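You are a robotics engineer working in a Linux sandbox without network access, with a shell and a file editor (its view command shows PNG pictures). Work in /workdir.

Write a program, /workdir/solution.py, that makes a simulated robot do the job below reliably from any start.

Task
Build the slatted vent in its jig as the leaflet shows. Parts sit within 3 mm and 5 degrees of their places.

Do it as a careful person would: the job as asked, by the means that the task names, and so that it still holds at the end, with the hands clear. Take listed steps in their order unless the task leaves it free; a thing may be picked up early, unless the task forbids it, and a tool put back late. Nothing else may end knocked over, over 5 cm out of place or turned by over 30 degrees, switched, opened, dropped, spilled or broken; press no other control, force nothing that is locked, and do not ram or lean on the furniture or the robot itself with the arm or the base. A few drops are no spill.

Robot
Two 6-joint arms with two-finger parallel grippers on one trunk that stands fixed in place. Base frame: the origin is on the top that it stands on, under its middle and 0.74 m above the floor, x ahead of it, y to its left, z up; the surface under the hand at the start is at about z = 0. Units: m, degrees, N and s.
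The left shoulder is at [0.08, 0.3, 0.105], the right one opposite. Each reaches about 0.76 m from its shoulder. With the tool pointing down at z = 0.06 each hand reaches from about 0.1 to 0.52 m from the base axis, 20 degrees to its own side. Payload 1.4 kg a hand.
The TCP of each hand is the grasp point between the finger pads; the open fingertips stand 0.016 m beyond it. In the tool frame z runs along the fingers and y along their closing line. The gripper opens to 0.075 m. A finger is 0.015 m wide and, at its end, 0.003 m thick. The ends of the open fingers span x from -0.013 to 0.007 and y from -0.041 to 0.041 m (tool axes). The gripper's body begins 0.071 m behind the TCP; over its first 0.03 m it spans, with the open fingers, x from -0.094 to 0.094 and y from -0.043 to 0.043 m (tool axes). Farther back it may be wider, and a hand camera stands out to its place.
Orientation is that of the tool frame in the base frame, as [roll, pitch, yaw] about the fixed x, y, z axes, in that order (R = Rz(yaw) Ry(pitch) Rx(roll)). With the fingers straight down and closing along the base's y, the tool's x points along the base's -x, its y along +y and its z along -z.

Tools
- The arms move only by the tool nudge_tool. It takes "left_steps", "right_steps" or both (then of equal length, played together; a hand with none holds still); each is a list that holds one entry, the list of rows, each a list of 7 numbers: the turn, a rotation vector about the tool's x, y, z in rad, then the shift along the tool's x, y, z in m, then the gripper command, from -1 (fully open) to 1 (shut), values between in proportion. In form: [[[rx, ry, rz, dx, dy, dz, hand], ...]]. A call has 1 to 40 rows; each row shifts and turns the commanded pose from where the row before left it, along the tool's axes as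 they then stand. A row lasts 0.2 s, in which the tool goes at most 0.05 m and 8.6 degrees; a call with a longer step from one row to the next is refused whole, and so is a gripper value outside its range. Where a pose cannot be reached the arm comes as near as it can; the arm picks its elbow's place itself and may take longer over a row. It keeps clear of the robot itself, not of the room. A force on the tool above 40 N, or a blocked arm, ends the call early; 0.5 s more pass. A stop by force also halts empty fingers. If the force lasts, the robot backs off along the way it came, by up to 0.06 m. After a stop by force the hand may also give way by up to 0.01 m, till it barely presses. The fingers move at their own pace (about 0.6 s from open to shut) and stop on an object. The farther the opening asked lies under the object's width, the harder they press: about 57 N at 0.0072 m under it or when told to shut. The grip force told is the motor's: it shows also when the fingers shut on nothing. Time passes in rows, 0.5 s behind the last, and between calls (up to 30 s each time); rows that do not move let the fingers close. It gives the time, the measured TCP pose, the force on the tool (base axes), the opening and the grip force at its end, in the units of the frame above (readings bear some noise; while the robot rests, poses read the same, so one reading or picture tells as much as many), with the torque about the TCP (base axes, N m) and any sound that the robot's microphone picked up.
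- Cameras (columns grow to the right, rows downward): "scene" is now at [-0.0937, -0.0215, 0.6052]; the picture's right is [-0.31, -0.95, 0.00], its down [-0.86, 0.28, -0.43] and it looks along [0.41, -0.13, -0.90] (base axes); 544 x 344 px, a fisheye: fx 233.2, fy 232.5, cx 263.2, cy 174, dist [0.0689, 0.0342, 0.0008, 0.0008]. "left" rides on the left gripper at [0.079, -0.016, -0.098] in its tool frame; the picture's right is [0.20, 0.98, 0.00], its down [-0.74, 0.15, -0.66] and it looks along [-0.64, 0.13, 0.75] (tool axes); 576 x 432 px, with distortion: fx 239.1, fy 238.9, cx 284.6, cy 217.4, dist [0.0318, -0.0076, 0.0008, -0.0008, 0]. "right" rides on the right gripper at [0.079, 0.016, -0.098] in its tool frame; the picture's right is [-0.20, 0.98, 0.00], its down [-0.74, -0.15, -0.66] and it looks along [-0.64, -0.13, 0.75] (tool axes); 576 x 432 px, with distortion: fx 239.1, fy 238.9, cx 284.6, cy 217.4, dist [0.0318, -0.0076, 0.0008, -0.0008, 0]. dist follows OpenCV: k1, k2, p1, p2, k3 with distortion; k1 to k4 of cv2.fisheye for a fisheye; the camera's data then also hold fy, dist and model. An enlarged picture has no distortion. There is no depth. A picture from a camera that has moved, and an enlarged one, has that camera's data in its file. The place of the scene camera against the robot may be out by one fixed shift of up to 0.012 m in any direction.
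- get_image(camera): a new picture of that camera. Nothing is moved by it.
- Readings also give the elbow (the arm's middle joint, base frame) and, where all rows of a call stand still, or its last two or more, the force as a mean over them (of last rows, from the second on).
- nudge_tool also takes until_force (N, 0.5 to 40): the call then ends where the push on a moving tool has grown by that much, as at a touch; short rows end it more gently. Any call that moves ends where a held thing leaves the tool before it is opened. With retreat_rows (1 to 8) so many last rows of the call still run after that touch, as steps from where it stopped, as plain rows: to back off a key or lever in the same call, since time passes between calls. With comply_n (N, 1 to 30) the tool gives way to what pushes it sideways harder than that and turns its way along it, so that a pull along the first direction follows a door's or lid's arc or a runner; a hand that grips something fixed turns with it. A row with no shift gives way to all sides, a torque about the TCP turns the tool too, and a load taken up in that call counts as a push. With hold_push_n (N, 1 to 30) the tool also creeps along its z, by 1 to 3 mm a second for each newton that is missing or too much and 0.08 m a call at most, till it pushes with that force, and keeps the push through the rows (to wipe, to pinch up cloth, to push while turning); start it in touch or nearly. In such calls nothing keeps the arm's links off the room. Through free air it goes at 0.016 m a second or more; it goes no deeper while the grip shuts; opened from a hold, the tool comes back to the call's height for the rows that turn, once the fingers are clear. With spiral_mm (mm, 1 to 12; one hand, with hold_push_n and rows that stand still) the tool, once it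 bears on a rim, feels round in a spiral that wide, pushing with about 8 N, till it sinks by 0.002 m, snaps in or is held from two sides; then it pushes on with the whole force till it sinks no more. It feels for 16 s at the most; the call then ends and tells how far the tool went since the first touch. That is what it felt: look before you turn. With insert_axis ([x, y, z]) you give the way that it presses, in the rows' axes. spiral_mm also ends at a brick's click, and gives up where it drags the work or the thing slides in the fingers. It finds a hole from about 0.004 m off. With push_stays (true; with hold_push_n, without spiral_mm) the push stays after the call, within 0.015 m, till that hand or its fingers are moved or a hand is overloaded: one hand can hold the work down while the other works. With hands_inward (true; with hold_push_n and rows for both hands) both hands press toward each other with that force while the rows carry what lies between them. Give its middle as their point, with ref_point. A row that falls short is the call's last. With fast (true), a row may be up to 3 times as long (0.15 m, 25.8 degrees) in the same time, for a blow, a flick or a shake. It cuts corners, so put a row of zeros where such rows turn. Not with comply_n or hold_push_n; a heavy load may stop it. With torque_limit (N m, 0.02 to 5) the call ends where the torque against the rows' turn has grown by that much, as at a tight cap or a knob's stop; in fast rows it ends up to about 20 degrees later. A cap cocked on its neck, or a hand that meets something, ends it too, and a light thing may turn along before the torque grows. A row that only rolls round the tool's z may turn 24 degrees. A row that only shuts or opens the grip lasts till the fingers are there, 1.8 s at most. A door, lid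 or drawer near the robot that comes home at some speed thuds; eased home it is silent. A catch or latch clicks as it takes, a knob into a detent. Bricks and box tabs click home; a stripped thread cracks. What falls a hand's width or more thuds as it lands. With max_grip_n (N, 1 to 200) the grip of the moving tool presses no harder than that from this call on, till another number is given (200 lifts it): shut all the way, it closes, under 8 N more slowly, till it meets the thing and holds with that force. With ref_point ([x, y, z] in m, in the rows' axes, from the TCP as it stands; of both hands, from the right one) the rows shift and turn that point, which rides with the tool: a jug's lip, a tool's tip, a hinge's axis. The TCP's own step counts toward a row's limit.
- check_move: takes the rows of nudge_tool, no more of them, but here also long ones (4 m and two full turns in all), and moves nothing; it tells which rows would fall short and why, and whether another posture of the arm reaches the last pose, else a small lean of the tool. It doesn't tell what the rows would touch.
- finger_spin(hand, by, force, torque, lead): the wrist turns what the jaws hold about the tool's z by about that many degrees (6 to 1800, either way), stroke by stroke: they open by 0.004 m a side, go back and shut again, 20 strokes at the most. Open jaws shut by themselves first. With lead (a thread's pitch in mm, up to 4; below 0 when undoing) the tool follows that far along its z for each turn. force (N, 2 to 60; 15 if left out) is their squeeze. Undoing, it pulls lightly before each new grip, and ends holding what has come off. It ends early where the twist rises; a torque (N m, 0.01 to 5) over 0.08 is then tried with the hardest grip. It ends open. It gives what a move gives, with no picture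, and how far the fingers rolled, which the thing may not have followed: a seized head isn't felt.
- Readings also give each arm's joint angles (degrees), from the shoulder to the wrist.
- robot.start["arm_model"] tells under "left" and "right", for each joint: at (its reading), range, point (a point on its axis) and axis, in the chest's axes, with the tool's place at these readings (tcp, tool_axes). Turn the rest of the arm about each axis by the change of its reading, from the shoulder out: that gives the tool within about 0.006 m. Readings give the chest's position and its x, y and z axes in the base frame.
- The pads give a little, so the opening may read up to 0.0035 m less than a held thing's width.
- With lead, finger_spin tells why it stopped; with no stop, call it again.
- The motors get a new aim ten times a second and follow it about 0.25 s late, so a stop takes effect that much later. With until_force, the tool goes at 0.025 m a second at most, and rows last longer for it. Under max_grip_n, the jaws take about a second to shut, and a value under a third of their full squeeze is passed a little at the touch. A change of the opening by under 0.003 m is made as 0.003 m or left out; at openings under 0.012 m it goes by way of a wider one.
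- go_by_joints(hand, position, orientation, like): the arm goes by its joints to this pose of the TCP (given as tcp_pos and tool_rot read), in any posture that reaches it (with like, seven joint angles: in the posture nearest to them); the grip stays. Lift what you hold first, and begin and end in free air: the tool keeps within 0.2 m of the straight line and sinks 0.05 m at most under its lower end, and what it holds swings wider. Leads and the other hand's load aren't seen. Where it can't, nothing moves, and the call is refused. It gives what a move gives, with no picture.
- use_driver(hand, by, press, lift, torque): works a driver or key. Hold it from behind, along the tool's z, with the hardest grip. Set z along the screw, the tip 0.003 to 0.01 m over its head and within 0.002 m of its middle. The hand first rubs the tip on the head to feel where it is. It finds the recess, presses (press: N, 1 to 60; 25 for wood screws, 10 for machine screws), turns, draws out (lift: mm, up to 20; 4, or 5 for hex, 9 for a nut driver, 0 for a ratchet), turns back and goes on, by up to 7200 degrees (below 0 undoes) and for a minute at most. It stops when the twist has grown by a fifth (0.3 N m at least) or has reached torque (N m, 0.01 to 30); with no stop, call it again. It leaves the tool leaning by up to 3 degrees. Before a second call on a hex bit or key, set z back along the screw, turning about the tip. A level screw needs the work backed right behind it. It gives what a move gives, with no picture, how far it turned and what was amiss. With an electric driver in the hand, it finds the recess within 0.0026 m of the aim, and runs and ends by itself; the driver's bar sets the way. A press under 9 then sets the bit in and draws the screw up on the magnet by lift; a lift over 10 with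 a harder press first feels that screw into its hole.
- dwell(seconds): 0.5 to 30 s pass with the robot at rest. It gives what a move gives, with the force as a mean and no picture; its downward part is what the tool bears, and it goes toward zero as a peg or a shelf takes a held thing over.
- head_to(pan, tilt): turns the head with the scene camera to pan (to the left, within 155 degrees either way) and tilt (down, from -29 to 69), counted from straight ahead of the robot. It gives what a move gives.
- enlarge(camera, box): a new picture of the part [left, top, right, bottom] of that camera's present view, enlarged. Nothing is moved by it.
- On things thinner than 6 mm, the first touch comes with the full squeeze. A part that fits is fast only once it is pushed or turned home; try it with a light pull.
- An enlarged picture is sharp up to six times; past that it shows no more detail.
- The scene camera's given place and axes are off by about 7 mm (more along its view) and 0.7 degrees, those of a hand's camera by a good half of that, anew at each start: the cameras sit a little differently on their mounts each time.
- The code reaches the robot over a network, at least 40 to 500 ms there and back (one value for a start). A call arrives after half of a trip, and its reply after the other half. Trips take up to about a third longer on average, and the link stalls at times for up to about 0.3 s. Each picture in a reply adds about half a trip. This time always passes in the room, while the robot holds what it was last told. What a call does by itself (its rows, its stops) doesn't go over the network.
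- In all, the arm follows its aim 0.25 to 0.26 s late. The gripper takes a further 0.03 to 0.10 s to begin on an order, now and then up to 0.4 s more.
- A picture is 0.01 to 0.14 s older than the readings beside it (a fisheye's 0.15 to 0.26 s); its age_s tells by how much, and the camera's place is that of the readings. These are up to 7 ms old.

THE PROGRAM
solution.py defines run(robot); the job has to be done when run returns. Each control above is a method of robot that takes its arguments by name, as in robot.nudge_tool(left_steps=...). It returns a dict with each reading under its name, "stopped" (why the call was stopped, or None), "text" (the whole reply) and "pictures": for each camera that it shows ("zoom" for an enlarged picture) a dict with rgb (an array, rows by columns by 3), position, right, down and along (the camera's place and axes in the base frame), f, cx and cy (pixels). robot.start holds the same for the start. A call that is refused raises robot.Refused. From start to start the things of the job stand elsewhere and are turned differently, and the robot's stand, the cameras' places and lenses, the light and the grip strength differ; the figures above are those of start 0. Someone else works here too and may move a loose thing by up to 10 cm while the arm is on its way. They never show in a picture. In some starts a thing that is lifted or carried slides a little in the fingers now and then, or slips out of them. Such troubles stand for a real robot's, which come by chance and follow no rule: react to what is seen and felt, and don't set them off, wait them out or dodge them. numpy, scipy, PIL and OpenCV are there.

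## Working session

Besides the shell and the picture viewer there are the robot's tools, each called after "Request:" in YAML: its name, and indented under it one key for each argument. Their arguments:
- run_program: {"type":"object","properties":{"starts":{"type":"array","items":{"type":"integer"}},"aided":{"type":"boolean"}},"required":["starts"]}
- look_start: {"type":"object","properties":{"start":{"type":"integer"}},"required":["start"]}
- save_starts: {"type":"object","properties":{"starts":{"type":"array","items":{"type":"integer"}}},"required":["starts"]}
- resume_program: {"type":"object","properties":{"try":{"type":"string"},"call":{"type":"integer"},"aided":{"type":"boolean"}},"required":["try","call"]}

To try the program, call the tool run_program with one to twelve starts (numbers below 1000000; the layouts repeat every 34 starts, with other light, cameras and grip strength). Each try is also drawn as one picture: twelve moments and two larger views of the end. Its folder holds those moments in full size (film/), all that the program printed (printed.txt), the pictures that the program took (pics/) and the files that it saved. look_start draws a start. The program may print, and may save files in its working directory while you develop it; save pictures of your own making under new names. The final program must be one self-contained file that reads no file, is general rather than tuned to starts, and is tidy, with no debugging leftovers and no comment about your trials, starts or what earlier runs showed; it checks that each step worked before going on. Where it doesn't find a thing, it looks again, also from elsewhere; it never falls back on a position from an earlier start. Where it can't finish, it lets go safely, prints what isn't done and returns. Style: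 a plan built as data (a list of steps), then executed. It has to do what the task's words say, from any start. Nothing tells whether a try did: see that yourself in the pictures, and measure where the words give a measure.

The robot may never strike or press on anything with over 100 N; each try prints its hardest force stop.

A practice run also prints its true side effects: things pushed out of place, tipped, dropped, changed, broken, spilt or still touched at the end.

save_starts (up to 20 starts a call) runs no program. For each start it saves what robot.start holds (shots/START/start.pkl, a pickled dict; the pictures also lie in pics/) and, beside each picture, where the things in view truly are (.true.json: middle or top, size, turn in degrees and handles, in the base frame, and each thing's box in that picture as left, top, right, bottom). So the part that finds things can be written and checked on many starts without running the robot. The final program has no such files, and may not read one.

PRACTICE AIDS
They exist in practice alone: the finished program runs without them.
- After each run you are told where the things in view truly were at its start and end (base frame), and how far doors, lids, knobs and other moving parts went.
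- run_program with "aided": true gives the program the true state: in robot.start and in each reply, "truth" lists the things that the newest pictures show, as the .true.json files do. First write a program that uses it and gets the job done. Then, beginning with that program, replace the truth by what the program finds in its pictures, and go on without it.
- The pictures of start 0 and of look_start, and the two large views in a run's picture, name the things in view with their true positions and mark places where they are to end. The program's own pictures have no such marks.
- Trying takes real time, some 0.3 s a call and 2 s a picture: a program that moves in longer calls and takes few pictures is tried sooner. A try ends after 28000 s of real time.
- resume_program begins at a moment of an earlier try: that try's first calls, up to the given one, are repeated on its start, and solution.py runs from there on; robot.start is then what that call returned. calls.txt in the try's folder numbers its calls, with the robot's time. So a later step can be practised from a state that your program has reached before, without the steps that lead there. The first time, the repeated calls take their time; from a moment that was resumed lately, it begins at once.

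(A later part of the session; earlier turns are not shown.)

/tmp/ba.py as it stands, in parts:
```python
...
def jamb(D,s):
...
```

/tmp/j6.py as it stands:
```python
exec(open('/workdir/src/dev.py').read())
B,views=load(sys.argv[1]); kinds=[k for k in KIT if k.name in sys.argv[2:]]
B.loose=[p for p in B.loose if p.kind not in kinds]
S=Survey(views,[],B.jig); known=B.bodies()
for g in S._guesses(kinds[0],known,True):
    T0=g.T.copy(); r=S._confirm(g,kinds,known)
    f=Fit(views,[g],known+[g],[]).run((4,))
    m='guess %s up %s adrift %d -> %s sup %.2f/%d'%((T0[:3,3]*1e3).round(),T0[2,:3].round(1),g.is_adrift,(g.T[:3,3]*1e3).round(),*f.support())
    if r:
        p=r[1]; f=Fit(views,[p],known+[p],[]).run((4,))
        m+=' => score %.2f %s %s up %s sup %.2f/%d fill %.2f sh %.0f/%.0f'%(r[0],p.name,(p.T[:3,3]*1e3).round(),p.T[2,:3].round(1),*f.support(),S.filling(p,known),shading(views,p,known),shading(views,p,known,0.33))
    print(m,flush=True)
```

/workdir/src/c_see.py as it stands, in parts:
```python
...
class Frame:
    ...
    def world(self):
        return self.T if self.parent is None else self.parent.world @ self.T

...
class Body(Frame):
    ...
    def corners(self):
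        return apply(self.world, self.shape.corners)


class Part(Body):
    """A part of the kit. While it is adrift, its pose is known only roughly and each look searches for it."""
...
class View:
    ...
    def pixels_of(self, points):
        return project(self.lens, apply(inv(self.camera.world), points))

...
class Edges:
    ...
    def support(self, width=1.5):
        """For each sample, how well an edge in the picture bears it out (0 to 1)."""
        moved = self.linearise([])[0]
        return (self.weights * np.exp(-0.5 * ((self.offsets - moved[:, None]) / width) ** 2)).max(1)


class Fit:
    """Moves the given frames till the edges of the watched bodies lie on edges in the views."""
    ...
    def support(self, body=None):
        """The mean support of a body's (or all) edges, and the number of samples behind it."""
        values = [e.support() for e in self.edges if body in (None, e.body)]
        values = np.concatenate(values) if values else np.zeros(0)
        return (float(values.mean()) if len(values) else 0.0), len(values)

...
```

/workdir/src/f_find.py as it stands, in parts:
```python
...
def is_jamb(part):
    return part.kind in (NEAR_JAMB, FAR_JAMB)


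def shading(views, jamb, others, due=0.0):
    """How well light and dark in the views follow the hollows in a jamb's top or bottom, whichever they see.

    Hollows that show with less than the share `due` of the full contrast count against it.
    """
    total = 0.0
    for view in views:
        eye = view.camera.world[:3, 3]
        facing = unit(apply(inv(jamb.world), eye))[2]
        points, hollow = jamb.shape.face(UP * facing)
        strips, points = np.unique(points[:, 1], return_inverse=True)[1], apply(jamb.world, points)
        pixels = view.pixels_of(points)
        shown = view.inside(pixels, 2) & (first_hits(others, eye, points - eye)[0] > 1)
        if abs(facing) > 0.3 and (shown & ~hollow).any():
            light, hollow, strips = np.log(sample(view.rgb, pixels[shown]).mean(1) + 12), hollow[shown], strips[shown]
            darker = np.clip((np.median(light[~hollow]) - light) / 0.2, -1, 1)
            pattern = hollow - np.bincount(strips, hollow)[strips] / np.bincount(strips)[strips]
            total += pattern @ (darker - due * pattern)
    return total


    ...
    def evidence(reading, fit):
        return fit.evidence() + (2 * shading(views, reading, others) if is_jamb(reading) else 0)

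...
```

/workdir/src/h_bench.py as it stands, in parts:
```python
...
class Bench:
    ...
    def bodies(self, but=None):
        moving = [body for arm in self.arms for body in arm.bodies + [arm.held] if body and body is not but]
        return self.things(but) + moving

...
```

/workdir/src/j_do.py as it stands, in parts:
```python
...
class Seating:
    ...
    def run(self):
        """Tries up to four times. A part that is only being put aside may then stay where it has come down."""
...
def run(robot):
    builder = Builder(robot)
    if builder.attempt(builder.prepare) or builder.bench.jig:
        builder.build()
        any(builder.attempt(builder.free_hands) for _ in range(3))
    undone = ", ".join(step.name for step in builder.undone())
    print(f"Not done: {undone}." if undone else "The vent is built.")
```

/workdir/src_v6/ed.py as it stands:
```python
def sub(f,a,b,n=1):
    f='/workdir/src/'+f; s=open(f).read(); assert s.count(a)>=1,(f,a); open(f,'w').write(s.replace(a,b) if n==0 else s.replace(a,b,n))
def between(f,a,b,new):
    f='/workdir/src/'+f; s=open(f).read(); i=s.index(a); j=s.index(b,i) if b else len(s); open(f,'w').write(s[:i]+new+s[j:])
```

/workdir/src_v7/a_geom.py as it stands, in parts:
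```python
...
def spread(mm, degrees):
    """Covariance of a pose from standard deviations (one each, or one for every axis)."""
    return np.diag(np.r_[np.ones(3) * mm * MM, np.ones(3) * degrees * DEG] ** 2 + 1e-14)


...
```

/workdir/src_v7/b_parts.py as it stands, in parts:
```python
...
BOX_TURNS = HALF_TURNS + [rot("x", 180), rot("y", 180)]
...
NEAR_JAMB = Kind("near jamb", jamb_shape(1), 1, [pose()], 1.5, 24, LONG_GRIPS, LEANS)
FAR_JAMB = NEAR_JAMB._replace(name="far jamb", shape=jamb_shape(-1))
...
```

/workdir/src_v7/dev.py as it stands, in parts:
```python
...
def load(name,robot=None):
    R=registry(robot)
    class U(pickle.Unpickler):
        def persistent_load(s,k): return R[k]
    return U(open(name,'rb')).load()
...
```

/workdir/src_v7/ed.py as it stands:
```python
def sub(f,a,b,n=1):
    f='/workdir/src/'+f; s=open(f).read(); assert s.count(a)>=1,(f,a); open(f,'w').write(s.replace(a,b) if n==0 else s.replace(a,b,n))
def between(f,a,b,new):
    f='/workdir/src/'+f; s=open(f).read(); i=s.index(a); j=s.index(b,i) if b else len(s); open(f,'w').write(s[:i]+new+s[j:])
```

```bash
cd /workdir; grep -E "STEP|PICK|INSERT|SET_DOWN|HAND_OVER|PUSH |SETBACK|INJECT|STOPPED|SURVEY|SEATED" runs/029_start38/log.txt | head -50; python3 /tmp/j6.py runs/029_start38/survey_111.pkl "far jamb" "near jamb"; ls runs/029_start38/lk | head -40 | tr '\n' ' '
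```

```text
  23    45 SURVEY missing {} jig [303.88 -99.41] []
  33   101 ==== STEP near jamb real 132s
  33   101 PICK near jamb at [371. 116.  23.] up [0. 0. 1.] left cost 0.5 z [ 0.17  0.   -0.98] tip [ 0.  0. -0.] tilt 0 open 38 short 0
  48   135 INSERT [235. -99.  35.] left cost 0.5 z [ 0.17  0.   -0.98] tip [ 0.  0. -0.] tilt 0 open 28 short 0
  81   183  SEATED near jamb out 0.6 est-true [-0.1  0.4  0.4] y-90.0 t0 [  0.1   0.4   0.4| 0.01 -0.79 -0.11]
  81   183 ==== STEP far jamb real 215s
  81   183 PICK far jamb at [226. 170.  23.] up [-0. -0.  1.] right cost 1.6 z [-0.34  0.   -0.94] tip [0. 0. 1.] tilt 0 open 38 short 0
  98   226 INSERT [373. -99.  35.] right cost 1.5 z [-0.34  0.   -0.94] tip [0. 0. 1.] tilt 0 open 28 short 0
  99   234  INJECT drop 0.53 [315. -65. 188.]
 101   237  SETBACK injected drop
 111   249   SURVEY missing {} jig [303.88 -99.41] [('end board', [473.0, 1.0, 6.0], [0.0, 1.0, 0.0], 'est-true [  9.4   0.4 -10. ] y0.0 t84'), ('near jamb', [221.0, -100.0, 27.0], [0.0, 1.0, -0.0], 'est-true [ 0.8 -0.1 -0. ] y-90.0 t90'), ('far jamb', [316.0, -94.0, 37.0], [0.11, 0.99, -0.0], 'est-true [ 0.8 -0.2 -0.3] y2.0 t90')]
 111   249 ==== STEP near jamb real 290s
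 111   249 PICK far jamb at [308. -94.  37.] up [ 0.11  0.99 -0.  ] right cost 0.0 z [-0. -1. -0.] tip [-0. -7. -0.] tilt 0 open 66 short 0
 123   300 SET_DOWN [130.   1.   9.] right cost 0.5 z [-0.01 -1.    0.  ] tip [-0. -7. -0.] tilt 0 open 56 short 2
 145   331 PICK near jamb at [212. -99.  27.] up [-0.    1.    0.02] right cost 2.5 z [-0. -1. -0.] tip [-60.  -7.  -0.] tilt 4 open 66 short 0
 159   354 HAND_OVER [260.   0. 200.] left cost 0.5 z [ 0.17  0.   -0.98] tip [ 0.  0. -0.] tilt 0 open 40 short 0
 180   396 INSERT [235. -99.  35.] left cost 0.0 z [ 0.17 -0.   -0.99] tip [ 1. -0. -3.] tilt 0 open 29 short 0
 214   452  SEATED near jamb out 0.1 est-true [-0.3  0.3  0.1] y-90.0 t0 [ -0.1   0.3   0.1| 0.01 -0.37  0.03]
 214   452 ==== STEP far jamb real 471s
 214   452 PICK far jamb at [130.   0.   9.] up [-0.  1. -0.] left cost 1.5 z [ 0. -1. -0.] tip [30. -7. -0.] tilt 0 open 66 short 0
 224   470 HAND_OVER [260.   0. 200.] right cost 0.0 z [-0.  0. -1.] tip [ 0.  0. -1.] tilt 0 open 40 short 0
 245   513 INSERT [373. -99.  35.] right cost 0.0 z [ 0.  0. -1.] tip [ 3.  1. 10.] tilt 0 open 28 short 0
 364   708  SEATED far jamb out 5.1 est-true [ 1.3 -7.1 -1. ] y90.0 t179 [  1.1   1.9   2.0| 1.08 -2.02 -0.04]
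 364   708 PUSH far jamb at [374. -98.  37.] by [  0.  -0. -14.] right cost 0.3 z [ 0.02 -0.04 -1.  ] tip [-85.   1.  28.] tilt 0 open 0 short 0
 385   748  SEATED far jamb out 5.1 est-true [ 1.2 -5.4 -2.4] y90.0 t179 [  1.0   3.6   0.6| 1.78 -0.15  0.47]
 385   748 PUSH far jamb at [374. -96.  36.] by [  0.  -0. -14.] right cost 0.3 z [ 0.03 -0.   -1.  ] tip [-85.   0.  28.] tilt 0 open 0 short 0
 399   782  SEATED far jamb out 4.6 est-true [ 1.1 -7.  -1.4] y90.0 t179 [  0.9   2.0   1.6| 1.15 -0.59  0.06]
 399   782 PUSH far jamb at [374. -97.  37.] by [  0.  -0. -14.] right cost 0.3 z [ 0.02 -0.01 -1.  ] tip [-85.   0.  28.] tilt 0 open 0 short 0
 412   808  SEATED far jamb out 4.5 est-true [ 1.2 -6.5 -1.5] y90.0 t179 [  1.0   2.5   1.5| 1.11 -0.62 -0.14]
 412   808 ==== STEP left end board real 835s
 412   808 PICK end board at [457.   2.  15.] up [ 0.12  0.99 -0.12] left cost 1.8 z [-0.5  -0.87 -0.  ] tip [18. -1. -0.] tilt 0 open 66 short 0
 425   845 HAND_OVER [340.   0. 170.] right cost 1.9 z [ 0.17  0.   -0.98] tip [-35.   0.   4.] tilt 0 open 34 short 0
 446   889 INSERT [304.  25.  35.] right cost 0.0 z [ 0.16 -0.   -0.99] tip [-38.   0.   5.] tilt 0 open 22 short 0
 592  1138  SETBACK the left end board does not go in
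 594  1140  SET_DOWN [180. -49.  23.] right cost 0.0 z [-0.14 -0.   -0.99] tip [-37.  -0.  -1.] tilt 0 open 22 short 0
 725  1324   SURVEY missing {} jig [303.88 -99.41] [('near jamb', [228.0, -100.0, 27.0], [0.0, 1.0, -0.0], 'est-true [ 0.3 -0.1 -0. ] y-90.0 t90')]
 725  1324 ==== STEP near jamb real 1409s
 725  1324 PICK near jamb at [220. -99.  27.] up [ 0.  1. -0.] left cost 2.1 z [ 0.26 -0.97 -0.  ] tip [30. -5. -0.] tilt 0 open 66 short 0
 740  1370 HAND_OVER [340.   0. 170.] right cost 0.5 z [ 0.17 -0.   -0.98] tip [ 0.  0. -0.] tilt 0 open 40 short 0
 757  1410  SETBACK the fingers did not close on the near jamb
 774  1448   SURVEY missing {} jig [303.88 -99.41] [('near jamb', [327.0, -10.0, 57.0], [0.21, 0.94, -0.28], 'est-true [-0.2 -0.   0.8] y-53.0 t106')]
 774  1448 PICK near jamb at [319.  -9.  57.] up [ 0.21  0.94 -0.28] left cost 0.1 z [ 0. -1. -0.] tip [-0. -7. -0.] tilt 0 open 66 short 0
 784  1482 HAND_OVER [340.   0. 170.] right cost 1.3 z [ 0.17 -0.   -0.98] tip [-20.   0.  -0.] tilt 0 open 40 short 0
 805  1524 INSERT [235. -99.  35.] right cost 0.0 z [ 0.16  0.   -0.99] tip [-21.   0.  -1.] tilt 0 open 30 short 0
 879  1650  SEATED near jamb out 0.9 est-true [ 0.5 -0.5  0.2] y-90.0 t0 [  0.7  -0.5   0.2|-0.13 -1.85 -0.10]
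 879  1650 ==== STEP left end board real 1723s
 879  1650 PICK end board at [170. -43.  23.] up [-0. -0.  1.] right cost 0.5 z [ 0.17  0.   -0.98] tip [0. 0. 4.] tilt 0 open 32 short 0
 891  1671 INSERT [301.  23.  35.] right cost 0.5 z [ 0.17  0.   -0.98] tip [0. 0. 4.] tilt 0 open 22 short 0
 981  1811  SETBACK the left end board does not go in
 983  1814  SET_DOWN [180. -49.  23.] right cost 0.0 z [ 0.16 -0.   -0.99] tip [-1. -0.  5.] tilt 0 open 22 short 0
guess [205. -99.  23.] up [0. 0. 1.] adrift 0 -> [207. -97.  23.] sup 0.25/715
guess [320. -83.  23.] up [0. 0. 1.] adrift 0 -> [314. -80.  23.] sup 0.31/897
guess [ 309. -107.   23.] up [0. 0. 1.] adrift 0 -> [ 305. -107.   23.] sup 0.12/700
guess [305. -87.  23.] up [0. 0. 1.] adrift 0 -> [293. -80.  23.] sup 0.33/904
guess [213. -97.  23.] up [0. 0. 1.] adrift 0 -> [213. -97.  23.] sup 0.23/628
guess [221. -83.  23.] up [0. 0. 1.] adrift 0 -> [212. -80.  23.] sup 0.24/687
guess [306. -81.  41.] up [ 0. -0.  1.] adrift 1 -> [307. -80.  41.] sup 0.32/533
guess [284. -82.  41.] up [ 0. -0.  1.] adrift 1 -> [288. -81.  42.] sup 0.35/559
guess [313. -95.  27.] up [-0. -1.  0.] adrift 1 -> [312. -95.  30.] sup 0.61/368 => score 4.51 near jamb [310. -94.  33.] up [-0.1 -1.  -0. ] sup 0.61/367 fill 1.01 sh 0/0
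guess [213. -99.  27.] up [ 0. -1.  0.] adrift 1 -> [213. -99.  26.] sup 0.59/291 => score 4.45 far jamb [213. -98.  27.] up [ 0.  1. -0.] sup 0.52/391 fill 1.00 sh 116/32
guess [213. -79.  27.] up [ 0. -1.  0.] adrift 1 -> [212. -81.  28.] sup 0.52/266 => score 3.13 far jamb [213. -81.  27.] up [-0.  1.  0.] sup 0.52/265 fill 1.00 sh 20/0
0025.json 0025.pkl 0027.json 0027.pkl 0031.json 0031.pkl 0033.json 0033.pkl 0036.json 0036.pkl 0038.json 0038.pkl 0040.json 0040.pkl 0042.json 0042.pkl 0044.json 0044.pkl 0046.json 0046.pkl 0048.json 0048.pkl 0050.json 0050.pkl 0053.pkl 0054.json 0056.pkl 0057.json 0059.pkl 0060.json 0062.pkl 0063.json 0065.pkl 0066.json 0068.pkl 0069.json 0072.pkl 0073.json 0075.pkl 0076.json 
```

```bash
cd /workdir; cat > /tmp/j9.py <<'EOF'
exec(open('/workdir/src/dev.py').read())
B,views=load('runs/029_start38/survey_111.pkl')
print('seated',list(B.seated),'loose',[(p.name,(p.world[:3,3]*1e3).round(),p.world[2,:3].round(1)) for p in B.loose if is_jamb(p)])
kinds=[NEAR_JAMB,FAR_JAMB]
J=[p for p in B.loose if is_jamb(p)]
ims=[]
for p in J:
    others=B.bodies(but=p)
    for kind in kinds:
        for flip in BOX_TURNS:
            r=Part(kind,p.T@flip,p.parent,spread(2,1.5))
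            f=Fit(views,[r],others+[r],[r]).run((4,))
            print(p.name,'->',kind.name,np.diag(flip)[:3],'ev %.1f'%f.evidence(),'sh %.1f'%shading(views,r,others),'sup %.2f/%d'%f.support(),(r.world[:3,3]*1e3).round(),r.world[2,:3].round(1))
v=min(views,key=lambda v:np.abs(v.pixels_of(J[0].world[None,:3,3])[0]-np.array(v.rgb.shape[1::-1])/2).max())
im=np.clip(v.rgb,0,255).astype(np.uint8)[:,:,::-1].copy()
px=np.vstack([v.pixels_of(p.corners()) for p in J]); lo=np.maximum(px.min(0)-20,0).astype(int); hi=(px.max(0)+20).astype(int)
cv2.imwrite('pics/m.png',cv2.resize(im[lo[1]:hi[1],lo[0]:hi[0]],None,fx=2.5,fy=2.5,interpolation=cv2.INTER_CUBIC))
EOF
python3 /tmp/j9.py
```

```text
seated [] loose [('near jamb', array([ 213., -100.,   27.]), array([ 0.,  1., -0.])), ('far jamb', array([308., -94.,  37.]), array([ 0.1,  1. , -0. ]))]
near jamb -> near jamb [1. 1. 1.] ev 230.3 sh -28.0 sup 0.67/619 [212. -99.  28.] [-0.  1.  0.]
near jamb -> near jamb [-1. -1.  1.] ev 109.7 sh 57.0 sup 0.62/344 [212. -99.  27.] [-0. -1.  0.]
near jamb -> near jamb [ 1. -1. -1.] ev 94.7 sh 13.5 sup 0.68/252 [213. -99.  26.] [ 0. -1. -0.]
near jamb -> near jamb [-1.  1. -1.] ev 111.0 sh -37.5 sup 0.50/569 [213. -99.  26.] [-0.  1. -0.]
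near jamb -> far jamb [1. 1. 1.] ev 113.0 sh 82.7 sup 0.63/343 [213. -99.  26.] [0. 1. 0.]
near jamb -> far jamb [-1. -1.  1.] ev 91.1 sh -20.0 sup 0.45/624 [212. -99.  28.] [ 0. -1.  0.]
near jamb -> far jamb [ 1. -1. -1.] ev 90.3 sh -38.6 sup 0.46/574 [213. -99.  26.] [ 0. -1. -0.]
near jamb -> far jamb [-1.  1. -1.] ev 94.7 sh 13.4 sup 0.68/252 [213. -99.  26.] [-0.  1. -0.]
far jamb -> near jamb [1. 1. 1.] ev 51.9 sh 0.0 sup 0.36/936 [308. -94.  36.] [ 0.1  1.  -0. ]
far jamb -> near jamb [-1. -1.  1.] ev 143.7 sh 0.0 sup 0.60/473 [308. -94.  36.] [-0.1 -1.  -0. ]
far jamb -> near jamb [ 1. -1. -1.] ev 130.1 sh 0.0 sup 0.64/381 [308. -94.  36.] [ 0.1 -1.   0. ]
far jamb -> near jamb [-1.  1. -1.] ev 40.1 sh 0.0 sup 0.35/845 [308. -94.  36.] [-0.1  1.   0. ]
far jamb -> far jamb [1. 1. 1.] ev 142.3 sh 0.0 sup 0.60/475 [308. -94.  36.] [ 0.1  1.  -0. ]
far jamb -> far jamb [-1. -1.  1.] ev 71.8 sh 0.0 sup 0.38/925 [308. -94.  36.] [-0.1 -1.  -0. ]
far jamb -> far jamb [ 1. -1. -1.] ev 59.0 sh 0.0 sup 0.37/837 [308. -94.  37.] [ 0.1 -1.   0. ]
far jamb -> far jamb [-1.  1. -1.] ev 130.1 sh 0.0 sup 0.64/381 [308. -94.  36.] [-0.1  1.   0. ]
```

View /workdir/pics/m.png

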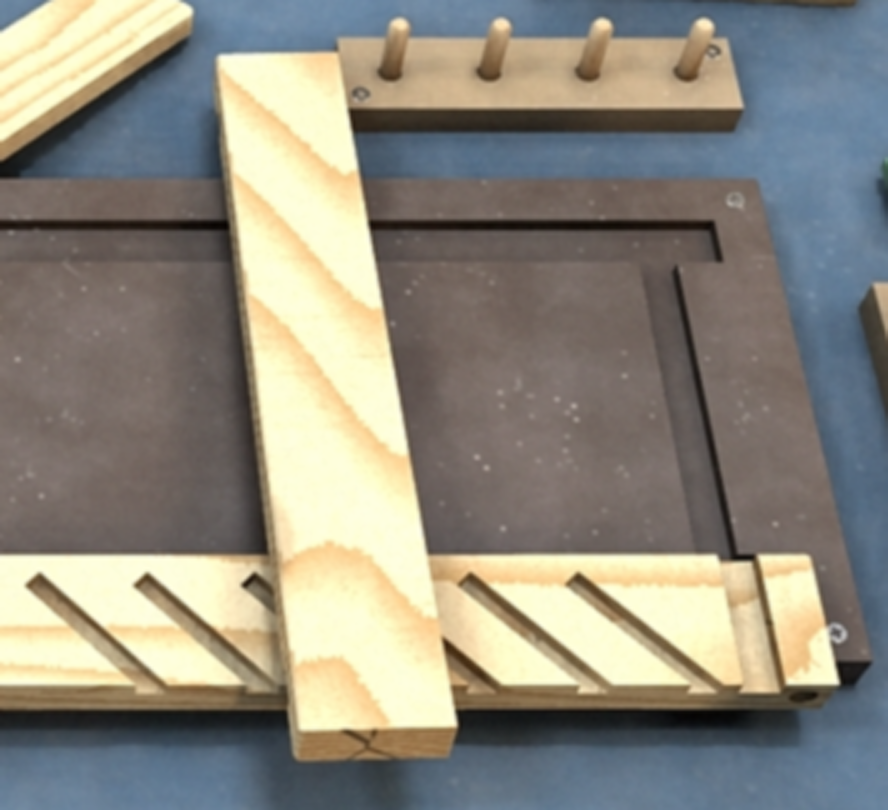

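```bash
cd /workdir; cat /tmp/j5.py; cat /tmp/s9.py; cat src/b_parts.py
```

```text
# the real check on all cached looks
exec(open('/workdir/src/dev.py').read())
n=0
for f in sorted(glob.glob('/tmp/jc/*.pkl'))[int(sys.argv[1])::2]:
    b,part,views=load(f); n+=1
    for v in views: v.rgb=v.rgb.astype(np.float32)
    k,T=part.kind,part.T.copy()
    try: b.check_reading(part,views)
    except Setback as e: print(os.path.basename(f),k.name,'->',part.name,np.diag(inv(T)@part.T)[:3].round(),flush=True)
print(n,'looks')
# first surveys again, against the earlier result
exec(open('/workdir/src/dev.py').read())
for run in sys.argv[1:]:
    d=f'/workdir/runs/{run}'
    B,views=load(sorted(glob.glob(d+'/survey_*.pkl'),key=lambda f:int(f.split('_')[-1][:-4]))[0])
    for k in KIT: k.shape.holes=k.shape.holes
    old=B.loose; oldf=list(B.fixtures); B.loose=[]; B.fixtures=[f for f in B.fixtures if f.name not in(RACK.name,BLOCK.name)]
    B.zoom=None; t=time.time(); S=Survey(views,[],None); j=S.find_fixture('jig',JIG,[]); S.jig=B.jig; B.find_missing(S,False)
    bad=[(p.name,(p.world[:3,3]*1e3).round().tolist()) for p in B.loose if not any(q.kind is p.kind and is_near(p.kind,p.world,q.world,2,2) for q in old)]
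    print(run,'%.0fs'%(time.time()-t),'jig %.1f'%(apart(j[0].T,B.jig.T)[0]*1e3),len(B.loose),bad,flush=True)


# ---------------------------------------------------------------- the kit, in mm

# Mean and spread of each material's colour against the bench: red over blue, green, brightness (all logs).
COLOURS = {"bench": ((0, 0, -0.1), (0.09, 0.04, 0.5)),
           "jig": ((0.48, -0.065, -0.25), (0.06, 0.025, 0.4)),
           "holder": ((0.63, 0.01, -0.05), (0.08, 0.028, 0.4)),
           "pine": ((0.72, 0.07, 0.2), (0.13, 0.028, 0.45)),
           "cedar": ((1.12, -0.12, -0.5), (0.16, 0.05, 0.6)),
           "green": ((0.27, 0.3, 0), (0.1, 0.08, 0.6)),
           "paper": ((0.35, -0.01, 0.55), (0.05, 0.025, 0.25)),
           "robot": ((0.31, -0.01, -0.6), (0.07, 0.03, 0.4))}

JIG_TOP, GROOVE_FLOOR, FRAME_TOP = 18.0, 12.0, 58.0
JAMB_X, BOARD_Y, DOWEL_Y = 69.2, 122.2, 136.6
SLAT_MOUTHS = 65.7 - 34.0 * np.arange(6)
SLAT_SLIDE = 52.0
DOWEL_SLIDE = 22.0


def both(half):
    return -half, half


def jig_shape():
    top = (GROOVE_FLOOR, JIG_TOP)
    solids = [box(both(98.1), both(165.3), (0, GROOVE_FLOOR)), box(both(59.6), both(115.4), top)]
    for s in (-1, 1):
        solids += [box((s * 78.75, s * 98.1), both(165.3), top), box(both(78.75), (s * 145.9, s * 165.3), top),
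                   box(both(59.6), (s * 129.0, s * 145.9), top)]
    return Shape(solids, "jig")


def jamb_shape(side):
    """A jamb with its housings on the given side: two upright ones and six stopped ones at 45 degrees."""
    face, inner, outer, gap = (3 * side, 9 * side), 115.75, 128.6, 6.65 / np.sqrt(2)
    drop = SLAT_SLIDE / np.sqrt(2)
    low = 23 - drop - gap / 2
    solids = [box(both(145), (-9 * side, 3 * side), both(23)), box(both(inner), face, (-23, low)),
              box((-145, -outer), face, both(23)), box((outer, 145), face, both(23))]
    left = [(-inner, low), (-inner, 23)]
    for mouth in -SLAT_MOUTHS:
        foot, stop = (mouth - gap - 23 + low, low), (mouth - drop + gap / 2, low)
        solids += [prism(left + [(mouth - gap, 23), foot], 1, face),
                   prism([foot, stop, (stop[0] - gap, low + gap)], 1, face)]
        left = [stop, (mouth + gap, 23)]
    solids.append(prism(left + [(inner, 23), (inner, low)], 1, face))
    return Shape(solids, "pine", [((x, 0, 23), 4.28, 1) for x in both(DOWEL_Y)], pitch=3)


def board_shape(half, ease, taper, colour):
    """A board whose top and bottom edges are eased all round."""
    x, y, z = half
    return Shape([np.vstack([box(both(x), both(y), both(z - taper)),
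                             box(both(x - ease), both(y - ease), both(z))])], colour, pitch=3)


def dowel_shape():
    return Shape([np.vstack([rod(4.04, both(17.2)), rod(2.9, both(19))])], "pine", pitch=2)


def facing_shape(half, hole, lap, side):
    """A facing whose ends are halved; they keep the half on the given side."""
    return Shape([box(both(half), both(18), (0, 6 * side)), box(both(lap), both(18), (0, -6 * side))],
                 "green", [((x, 0, max(0, 6 * side)), 4.66, 1) for x in both(hole)])


# Twins are the turns that leave a part unchanged; play is how far off it may meet its seat and still go in.
# The fingers reach grip_depth down its faces, at one of the offsets along it and with one of the leans.
Kind = namedtuple("Kind", "name shape count twins play grip_depth grip_offsets leans")
HALF_TURNS = [pose(), rot("z", 180)]
BOX_TURNS = HALF_TURNS + [rot("x", 180), rot("y", 180)]
ROD_TURNS = [rot("z", a) @ rot("x", b) for b in (0, 180) for a in range(0, 360, 15)]
LONG_GRIPS, SHORT_GRIPS = (0, 20, -20, 40, -40, 65, -65), (0, 15, -15, 35, -35)
LEANS = (0, 10, -10, 20, -20, 30, 40, 50)
NEAR_JAMB = Kind("near jamb", jamb_shape(1), 1, [pose()], 1.5, 24, LONG_GRIPS, LEANS)
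FAR_JAMB = NEAR_JAMB._replace(name="far jamb", shape=jamb_shape(-1))
BOARD = Kind("end board", board_shape((65.55, 6, 23), 1.2, 1.6, "pine"), 2, BOX_TURNS, 1.4, 20, SHORT_GRIPS, LEANS)
SLAT = Kind("slat", board_shape((65.35, 3, 24), 1.1, 2.2, "cedar"), 6, BOX_TURNS, 1.9, 12, (0, 15, -15), LEANS)
DOWEL = Kind("dowel", dowel_shape(), 4, ROD_TURNS, 1.2, 11, (0,), (0, 10, 20, 30, 40))
LONG_FACING = Kind("long facing", facing_shape(154.5, DOWEL_Y, 118, -1), 2, HALF_TURNS, 1.6, 8.5, LONG_GRIPS, LEANS)
SHORT_FACING = Kind("short facing", facing_shape(87.2, JAMB_X, 50.7, 1), 2, HALF_TURNS, 1.4, 8.5, SHORT_GRIPS, LEANS)
KIT = [NEAR_JAMB, FAR_JAMB, BOARD, SLAT, DOWEL, LONG_FACING, SHORT_FACING]

JIG = jig_shape()
Holder = namedtuple("Holder", "name shape kind places")
RACK = Holder("slat rack", Shape([box(both(76), both(113.8), (0, 15.7))], "holder"), SLAT,
              [pose((0, (95 - 38 * k) * MM, 28 * MM)) for k in range(6)])
BLOCK_HOLES = [57 - 38 * k for k in range(4)]
BLOCK = Holder("dowel block", Shape([box(both(18.1), both(76.3), (0, 14))], "holder",
                                    [((0, y, 14), 4.3, 1) for y in BLOCK_HOLES]), DOWEL,
               [pose((0, y * MM, 22 * MM)) for y in BLOCK_HOLES])
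HOLDERS = (RACK, BLOCK)

# The bench's two shelves, from the jig; and the leaflet, from the middle of its foot.
SHELF_BOARDS = [((248, 657), (115, 132))] + [(ys, (0, 115)) for ys in ((248, 266), (441, 459), (637, 657))]
SHELVES = [Shape([box((281, 530), side * np.array(ys), zs)], "pine", pitch=200)
           for side in (-1, 1) for ys, zs in SHELF_BOARDS]
SHELF_UNDERSIDE = 0.115
BENCH_AREA = (0.34, -0.585, 0.705)
LEAFLET = Shape([box((0, 60), both(230), (-30, 340))], "paper", pitch=200)
LEAFLET_LEAN = 23


# ---------------------------------------------------------------- the robot's own shapes, in mm

FINGERTIP = np.array([1, 0, 16]) * MM
FULL_OPENING = 0.075


def finger_shape(side, near_rail):
    """A finger with its pad at y = 0; its carriage rides on the rail near the camera or on the other."""
    tip, knee = box((-4.9, 6.6), (0, 2.8), [16]), box((-29.5, 7.8), (0.8, 7.2), [-13])
    shoulder = box((-71.5, 7.2), (4.4, 24.4), [-52.7])
    solids = [np.vstack([tip, knee]), np.vstack([knee, shoulder]), box((-93, 7.2), (4.4, 24.4), (-62, -52.7)),
              box((-27.6, 7.2) if near_rail else (-93, -44.5), (-33.5, 24.4), (-67.7, -62))]
    return Shape([solid * [1, side, 1] for solid in solids], "robot", pitch=3)


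def camera_shape(mount):
    """A hand's camera and the bar that carries it, in the tool's frame."""
    case = apply(mount, box(both(14), both(14), (-22, -3)) * MM) / MM
    joint = box(both(5.5), both(5.5), both(5.5))
    return Shape([case, np.vstack([joint + case.mean(0) - (0, 0, 3), joint + (-44, 0, -133)])], "robot", pitch=8)


FINGERS = {hand: [finger_shape(side, (side > 0) == (hand == "left")) for side in (-1, 1)] for hand in HANDS}
PALM = Shape([box((-96, 4), both(44), (-86, -69)), rod(34, (-190, -86)) + [-44, 0, 0],
              box((-95, -70), both(16), (-112, -86))], "robot", pitch=12)
STAND = [Shape([solid], "robot", pitch=200) for solid in (
    box(both(58), both(58), (0, 40)), box((-110, 30), both(35), (0, 660)),
    box((25, 100), (190, 410), (0, 10)), box((25, 100), (-410, -190), (0, 10)))]
LINK_SHAPES = [Shape([solid], "robot", pitch=30) for solid in (
    box(both(60), both(60), (-105, 40)),
    box(both(45), both(50), (-40, 305)),
    np.vstack([box((-85, 40), both(45), (-40, 60)), box((-100, -20), both(45), (270, 280))]),
    box(both(70), both(42), (-35, 110)))]
```

```bash
cd /workdir; (python3 /tmp/j5.py 0 >/tmp/b0 2>&1 & python3 /tmp/j5.py 1 >/tmp/b1 2>&1; wait); cat /tmp/b0 /tmp/b1 | sort > /tmp/j5_before.txt; cat /tmp/j5_before.txt
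cat > /tmp/e1.py <<'EOF'
exec(open('/workdir/src/ed.py').read())
sub('f_find.py','''    Hollows that show with less than the share `due` of the full contrast count against it.
''','''    Hollows that show with less than the share `due` of the full contrast count against it. In the upright face
    of a lying jamb they may catch the light, and so be the lighter.
''')
sub('f_find.py','''            pattern = hollow - np.bincount(strips, hollow)[strips] / np.bincount(strips)[strips]
            total += pattern @ (darker - due * pattern)
''','''            contrast = darker if abs(jamb.world[2, 2]) > 0.7 else np.abs(darker)
            pattern = hollow - np.bincount(strips, hollow)[strips] / np.bincount(strips)[strips]
            total += pattern @ (contrast - due * pattern)
''')
EOF
python3 /tmp/e1.py; python3 /tmp/j9.py
```

```text
156 looks
156 looks
offer_025_start30_230.pkl near jamb -> near jamb [ 1. -1. -1.]
offer_028_start55_120.pkl near jamb -> near jamb [-1.  1. -1.]
offer_028_start55_450.pkl near jamb -> near jamb [ 1. -1. -1.]
offer_029_start38_230.pkl far jamb -> far jamb [-1.  1. -1.]
offer_029_start50_109.pkl far jamb -> far jamb [-1.  1. -1.]
offer_029_start50_1271.pkl near jamb -> near jamb [ 1. -1. -1.]
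offer_029_start50_1307.pkl near jamb -> near jamb [-1. -1.  1.]
offer_029_start50_1343.pkl near jamb -> near jamb [ 1. -1. -1.]
offer_029_start50_1378.pkl near jamb -> near jamb [-1. -1.  1.]
offer_029_start50_1467.pkl near jamb -> near jamb [ 1. -1. -1.]
offer_029_start50_1530.pkl near jamb -> near jamb [ 1. -1. -1.]
offer_029_start50_1592.pkl near jamb -> near jamb [ 1. -1. -1.]
offer_029_start50_1640.pkl near jamb -> near jamb [ 1. -1. -1.]
offer_029_start50_1689.pkl near jamb -> near jamb [ 1. -1. -1.]
offer_029_start50_1738.pkl near jamb -> near jamb [ 1. -1. -1.]
offer_029_start50_1801.pkl near jamb -> near jamb [ 1. -1. -1.]
offer_029_start50_1994.pkl near jamb -> near jamb [ 1. -1. -1.]
offer_029_start50_2046.pkl near jamb -> near jamb [ 1. -1. -1.]
offer_029_start50_2083.pkl near jamb -> near jamb [-1. -1.  1.]
pick_028_start55_276.pkl near jamb -> near jamb [ 1. -1. -1.]
pick_028_start55_356.pkl near jamb -> near jamb [-1. -1.  1.]
pick_028_start59_214.pkl far jamb -> far jamb [ 1. -1. -1.]
pick_028_start59_227.pkl far jamb -> far jamb [ 1. -1. -1.]
pick_029_start50_1224.pkl near jamb -> near jamb [ 1. -1. -1.]
pick_029_start50_60.pkl near jamb -> far jamb [-1. -1.  1.]
pick_029_start58_136.pkl far jamb -> far jamb [ 1. -1. -1.]
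pick_029_start58_148.pkl far jamb -> far jamb [ 1. -1. -1.]
pick_029_start58_162.pkl far jamb -> far jamb [ 1. -1. -1.]
seated_029_start38_363.pkl far jamb -> far jamb [-1.  1. -1.]
seated_029_start38_384.pkl far jamb -> far jamb [-1.  1. -1.]
seated_029_start38_398.pkl far jamb -> far jamb [-1.  1. -1.]
seated_029_start38_411.pkl far jamb -> far jamb [-1.  1. -1.]
seated_029_start50_92.pkl near jamb -> far jamb [-1. -1.  1.]
seated [] loose [('near jamb', array([ 213., -100.,   27.]), array([ 0.,  1., -0.])), ('far jamb', array([308., -94.,  37.]), array([ 0.1,  1. , -0. ]))]
near jamb -> near jamb [1. 1. 1.] ev 230.3 sh 74.8 sup 0.67/619 [212. -99.  28.] [-0.  1.  0.]
near jamb -> near jamb [-1. -1.  1.] ev 109.7 sh 46.8 sup 0.62/344 [212. -99.  27.] [-0. -1.  0.]
near jamb -> near jamb [ 1. -1. -1.] ev 94.7 sh 12.0 sup 0.68/252 [213. -99.  26.] [ 0. -1. -0.]
near jamb -> near jamb [-1.  1. -1.] ev 111.0 sh 20.8 sup 0.50/569 [213. -99.  26.] [-0.  1. -0.]
near jamb -> far jamb [1. 1. 1.] ev 113.0 sh 57.0 sup 0.63/343 [213. -99.  26.] [0. 1. 0.]
near jamb -> far jamb [-1. -1.  1.] ev 91.1 sh 73.8 sup 0.45/624 [212. -99.  28.] [ 0. -1.  0.]
near jamb -> far jamb [ 1. -1. -1.] ev 90.3 sh 20.8 sup 0.46/574 [213. -99.  26.] [ 0. -1. -0.]
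near jamb -> far jamb [-1.  1. -1.] ev 94.7 sh 11.9 sup 0.68/252 [213. -99.  26.] [-0.  1. -0.]
far jamb -> near jamb [1. 1. 1.] ev 51.9 sh 0.0 sup 0.36/936 [308. -94.  36.] [ 0.1  1.  -0. ]
far jamb -> near jamb [-1. -1.  1.] ev 143.7 sh 0.0 sup 0.60/473 [308. -94.  36.] [-0.1 -1.  -0. ]
far jamb -> near jamb [ 1. -1. -1.] ev 130.1 sh 0.0 sup 0.64/381 [308. -94.  36.] [ 0.1 -1.   0. ]
far jamb -> near jamb [-1.  1. -1.] ev 40.1 sh 0.0 sup 0.35/845 [308. -94.  36.] [-0.1  1.   0. ]
far jamb -> far jamb [1. 1. 1.] ev 142.3 sh 0.0 sup 0.60/475 [308. -94.  36.] [ 0.1  1.  -0. ]
far jamb -> far jamb [-1. -1.  1.] ev 71.8 sh 0.0 sup 0.38/925 [308. -94.  36.] [-0.1 -1.  -0. ]
far jamb -> far jamb [ 1. -1. -1.] ev 59.0 sh 0.0 sup 0.37/837 [308. -94.  37.] [ 0.1 -1.   0. ]
far jamb -> far jamb [-1.  1. -1.] ev 130.1 sh 0.0 sup 0.64/381 [308. -94.  36.] [-0.1  1.   0. ]
```

```bash
cd /workdir; (python3 /tmp/j5.py 0 >/tmp/b0 2>&1 & python3 /tmp/j5.py 1 >/tmp/b1 2>&1; wait); cat /tmp/b0 /tmp/b1 | sort > /tmp/j5_after.txt; diff /tmp/j5_before.txt /tmp/j5_after.txt; echo; time (python3 /tmp/j8.py 0 >/tmp/a0 2>&1 & python3 /tmp/j8.py 1 >/tmp/a1 2>&1; wait); cat /tmp/a0 /tmp/a1 | sort > /tmp/fall_after.txt; diff /tmp/fall_before.txt /tmp/fall_after.txt
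```

```text
3c3
< offer_025_start30_230.pkl near jamb -> near jamb [ 1. -1. -1.]
---
> offer_025_start30_230.pkl near jamb -> near jamb [-1.  1. -1.]
9c9
< offer_029_start50_1307.pkl near jamb -> near jamb [-1. -1.  1.]
---
> offer_029_start50_1307.pkl near jamb -> near jamb [ 1. -1. -1.]
23d22
< pick_028_start55_356.pkl near jamb -> near jamb [-1. -1.  1.]

28c28
< 029_start38 111 far jamb missing 1 ['5mm/2deg KIND']
---
> 029_start38 111 far jamb missing 0 ['1mm/0deg', '1mm/0deg']
42c42
< 029_start58 134 far jamb missing 0 ['23mm/90deg BAD']
---
> 029_start58 134 far jamb missing 0 ['1mm/0deg']
real	3m58.338s
user	7m35.207s
sys	0m0.919s
```

```bash
cd /workdir; grep -E "STEP|PICK|INSERT|SET_DOWN|HAND_OVER|PUSH |SETBACK|INJECT|STOPPED|SURVEY|SEATED" runs/025_start30/log.txt | head -24 | cut -c1-260; cat > /tmp/j10.py <<'EOF'
exec(open('/workdir/src/dev.py').read())
ims=[]
for f in sys.argv[1:]:
    b,part,views=load('/tmp/jc/'+f)
    for v in views: v.rgb=v.rgb.astype(np.float32)
    others=b.bodies(but=part); print(f,part.name,part.world[2,:3].round(2))
    for kind in (NEAR_JAMB,FAR_JAMB):
        for flip in BOX_TURNS:
            r=Part(kind, part.T @ flip, part.parent, spread((5, 1, 1), (1, 0.7, 0.7)))
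            Fit(views, [r], others + [r], [r]).run((12, 5), search=True)
            ft=Fit(views, [r], others + [r], [r]).run((4,))
            print('  ',kind.name,np.diag(flip)[:3],'ev %.1f sh %.1f'%(ft.evidence(),shading(views,r,others,0.33)))
    ims.append(np.clip(views[0].rgb,0,255).astype(np.uint8)[:,:,::-1])
cv2.imwrite('pics/m.png',np.hstack(ims))
EOF
python3 /tmp/j10.py offer_025_start30_230.pkl offer_029_start50_1307.pkl pick_028_start55_356.pkl
```

```text
  23    44 SURVEY missing {} jig [301.35   6.26] []
  32    96 ==== STEP near jamb real 140s
  32    96 PICK near jamb at [279. 231.  23.] up [-0.  0.  1.] left cost 0.0 z [ 0.  0. -1.] tip [ 0.  0. -1.] tilt 0 open 38 short 0
  44   125  STOPPED stopped in row 10 (left hand): the held thing left the tool; the commanded pose is now the measured one
  44   125  SETBACK the left arm was stopped (stopped in row 10 (left hand): the held thing left the tool; the commanded pose is now the measured one)
  56   146   SURVEY missing {} jig [301.35   6.26] [('near jamb', [293.0, 235.0, 9.0], [0.0, -1.0, 0.0], '')]
  56   146 SETBACK no hand can bring the near jamb to its place
  64   158   SURVEY missing {} jig [301.35   6.26] [('near jamb', [293.0, 235.0, 9.0], [0.0, -1.0, 0.0], '')]
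  64   158 SETBACK no hand can bring the near jamb to its place
  72   180   SURVEY missing {} jig [301.35   6.26] [('near jamb', [293.0, 235.0, 9.0], [0.0, -1.0, 0.0], '')]
  72   180 SETBACK no hand can bring the near jamb to its place
  80   206   SURVEY missing {} jig [301.35   6.26] [('near jamb', [293.0, 235.0, 9.0], [0.0, -1.0, 0.0], '')]
  80   206 SETBACK no hand can bring the near jamb to its place
  88   234   SURVEY missing {} jig [301.35   6.26] [('near jamb', [225.0, 237.0, 9.0], [0.0, -1.0, 0.0], '')]
  88   234 SETBACK no hand can bring the near jamb to its place
  96   261   SURVEY missing {'near jamb': 1} jig [301.35   6.26] []
 100   293   SURVEY missing {} jig [301.35   6.26] [('near jamb', [289.0, 236.0, 30.0], [-0.09, -0.73, -0.68], '')]
 100   293 PICK near jamb at [278. 243.  30.] up [-0.09 -0.73 -0.68] left cost 5.4 z [-0.  1. -0.] tip [-90.   7.  -0.] tilt 12 open 66 short 0
 116   328  SETBACK a part has been moved
 126   340   SURVEY missing {'near jamb': 1} jig [301.35   6.26] []
 130   355   SURVEY missing {} jig [301.35   6.26] [('near jamb', [295.0, 235.0, 9.0], [0.0, -1.0, 0.0], '')]
 130   355 SETBACK no hand can bring the near jamb to its place
 141   375   SURVEY missing {} jig [301.35   6.26] [('near jamb', [227.0, 239.0, 4.0], [0.0, -1.0, -0.05], '')]
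 141   375 SETBACK no hand can bring the near jamb to its place
offer_025_start30_230.pkl near jamb [-0.46 -0.77  0.44]
   near jamb [1. 1. 1.] ev 4.4 sh -51.3
   near jamb [-1. -1.  1.] ev -2.5 sh -46.6
   near jamb [ 1. -1. -1.] ev 2.0 sh -15.4
   near jamb [-1.  1. -1.] ev 2.7 sh -7.6
   far jamb [1. 1. 1.] ev 1.4 sh -47.5
   far jamb [-1. -1.  1.] ev 1.4 sh -55.4
   far jamb [ 1. -1. -1.] ev 2.7 sh -7.4
   far jamb [-1.  1. -1.] ev 1.8 sh -15.0
offer_029_start50_1307.pkl near jamb [ 0.46 -0.65  0.6 ]
   near jamb [1. 1. 1.] ev -0.9 sh -54.0
   near jamb [-1. -1.  1.] ev 16.4 sh -14.2
   near jamb [ 1. -1. -1.] ev 18.0 sh -10.6
   near jamb [-1.  1. -1.] ev 4.6 sh -13.0
   far jamb [1. 1. 1.] ev 18.1 sh -15.1
   far jamb [-1. -1.  1.] ev 0.6 sh -54.7
   far jamb [ 1. -1. -1.] ev 4.7 sh -12.7
   far jamb [-1.  1. -1.] ev 19.2 sh -9.5
pick_028_start55_356.pkl near jamb [ 0.01  0.86 -0.51]
   near jamb [1. 1. 1.] ev -4.3 sh 0.1
   near jamb [-1. -1.  1.] ev 21.9 sh -13.5
   near jamb [ 1. -1. -1.] ev 30.4 sh -22.6
   near jamb [-1.  1. -1.] ev -8.0 sh -31.9
   far jamb [1. 1. 1.] ev 21.9 sh -13.5
   far jamb [-1. -1.  1.] ev -4.8 sh 0.8
   far jamb [ 1. -1. -1.] ev -12.3 sh -24.7
   far jamb [-1.  1. -1.] ev 28.4 sh -32.6
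```

View /workdir/pics/m.png

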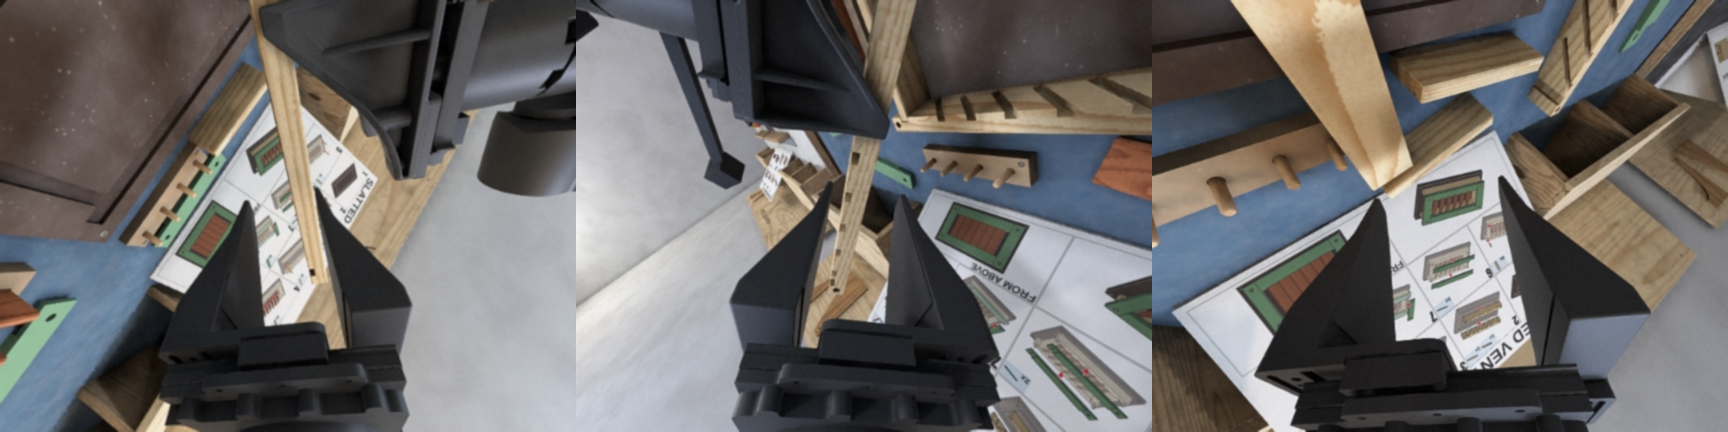

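```bash
cd /workdir; cat > /tmp/e1.py <<'EOF'
exec(open('/workdir/src/ed.py').read())
sub('f_find.py','''contrast = darker if abs(jamb.world[2, 2]) > 0.7 else np.abs(darker)''','''contrast = np.abs(darker) if abs(jamb.world[2, 1]) > 0.93 else darker''')
EOF
python3 /tmp/e1.py; (python3 /tmp/j5.py 0 >/tmp/b0 2>&1 & python3 /tmp/j5.py 1 >/tmp/b1 2>&1; wait); cat /tmp/b0 /tmp/b1 | sort > /tmp/j5_after.txt; diff /tmp/j5_before.txt /tmp/j5_after.txt; echo; time (python3 /tmp/j8.py 0 >/tmp/a0 2>&1 & python3 /tmp/j8.py 1 >/tmp/a1 2>&1; wait); cat /tmp/a0 /tmp/a1 | sort > /tmp/fall_after.txt; diff /tmp/fall_before.txt /tmp/fall_after.txt
```

```text
28c28
< 029_start38 111 far jamb missing 1 ['5mm/2deg KIND']
---
> 029_start38 111 far jamb missing 0 ['1mm/0deg', '1mm/0deg']
42c42
< 029_start58 134 far jamb missing 0 ['23mm/90deg BAD']
---
> 029_start58 134 far jamb missing 0 ['1mm/0deg']
real	3m47.942s
user	7m20.899s
sys	0m0.864s
```

```bash
cd /workdir; ls runs | grep -E "^02[589]" | tr '\n' ' '; time (python3 /tmp/s9.py 025_start2{0,1,2,3,4,5,6,7,8,9} 025_start30 025_start31 028_start5{4,5,6,7,8,9} >/tmp/a0 2>&1 & python3 /tmp/s9.py 028_start6{0,1,2,3,4,5} 029_start{34,36,38,41,43,45,47,50,52,55,58,64} >/tmp/a1 2>&1; wait); cat /tmp/a0 /tmp/a1
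```

```text
025_start20 025_start21 025_start22 025_start23 025_start24 025_start25 025_start26 025_start27 025_start28 025_start29 025_start30 025_start31 028_start54 028_start55 028_start56 028_start57 028_start58 028_start59 028_start60 028_start61 028_start62 028_start63 028_start64 028_start65 029_start34 029_start36 029_start38 029_start41 029_start43 029_start45 029_start47 029_start50 029_start52 029_start55 029_start58 029_start64 
Still running in the background as job /tmp/bash_jobs.1000/60124af91c84 (pid 13205).
```

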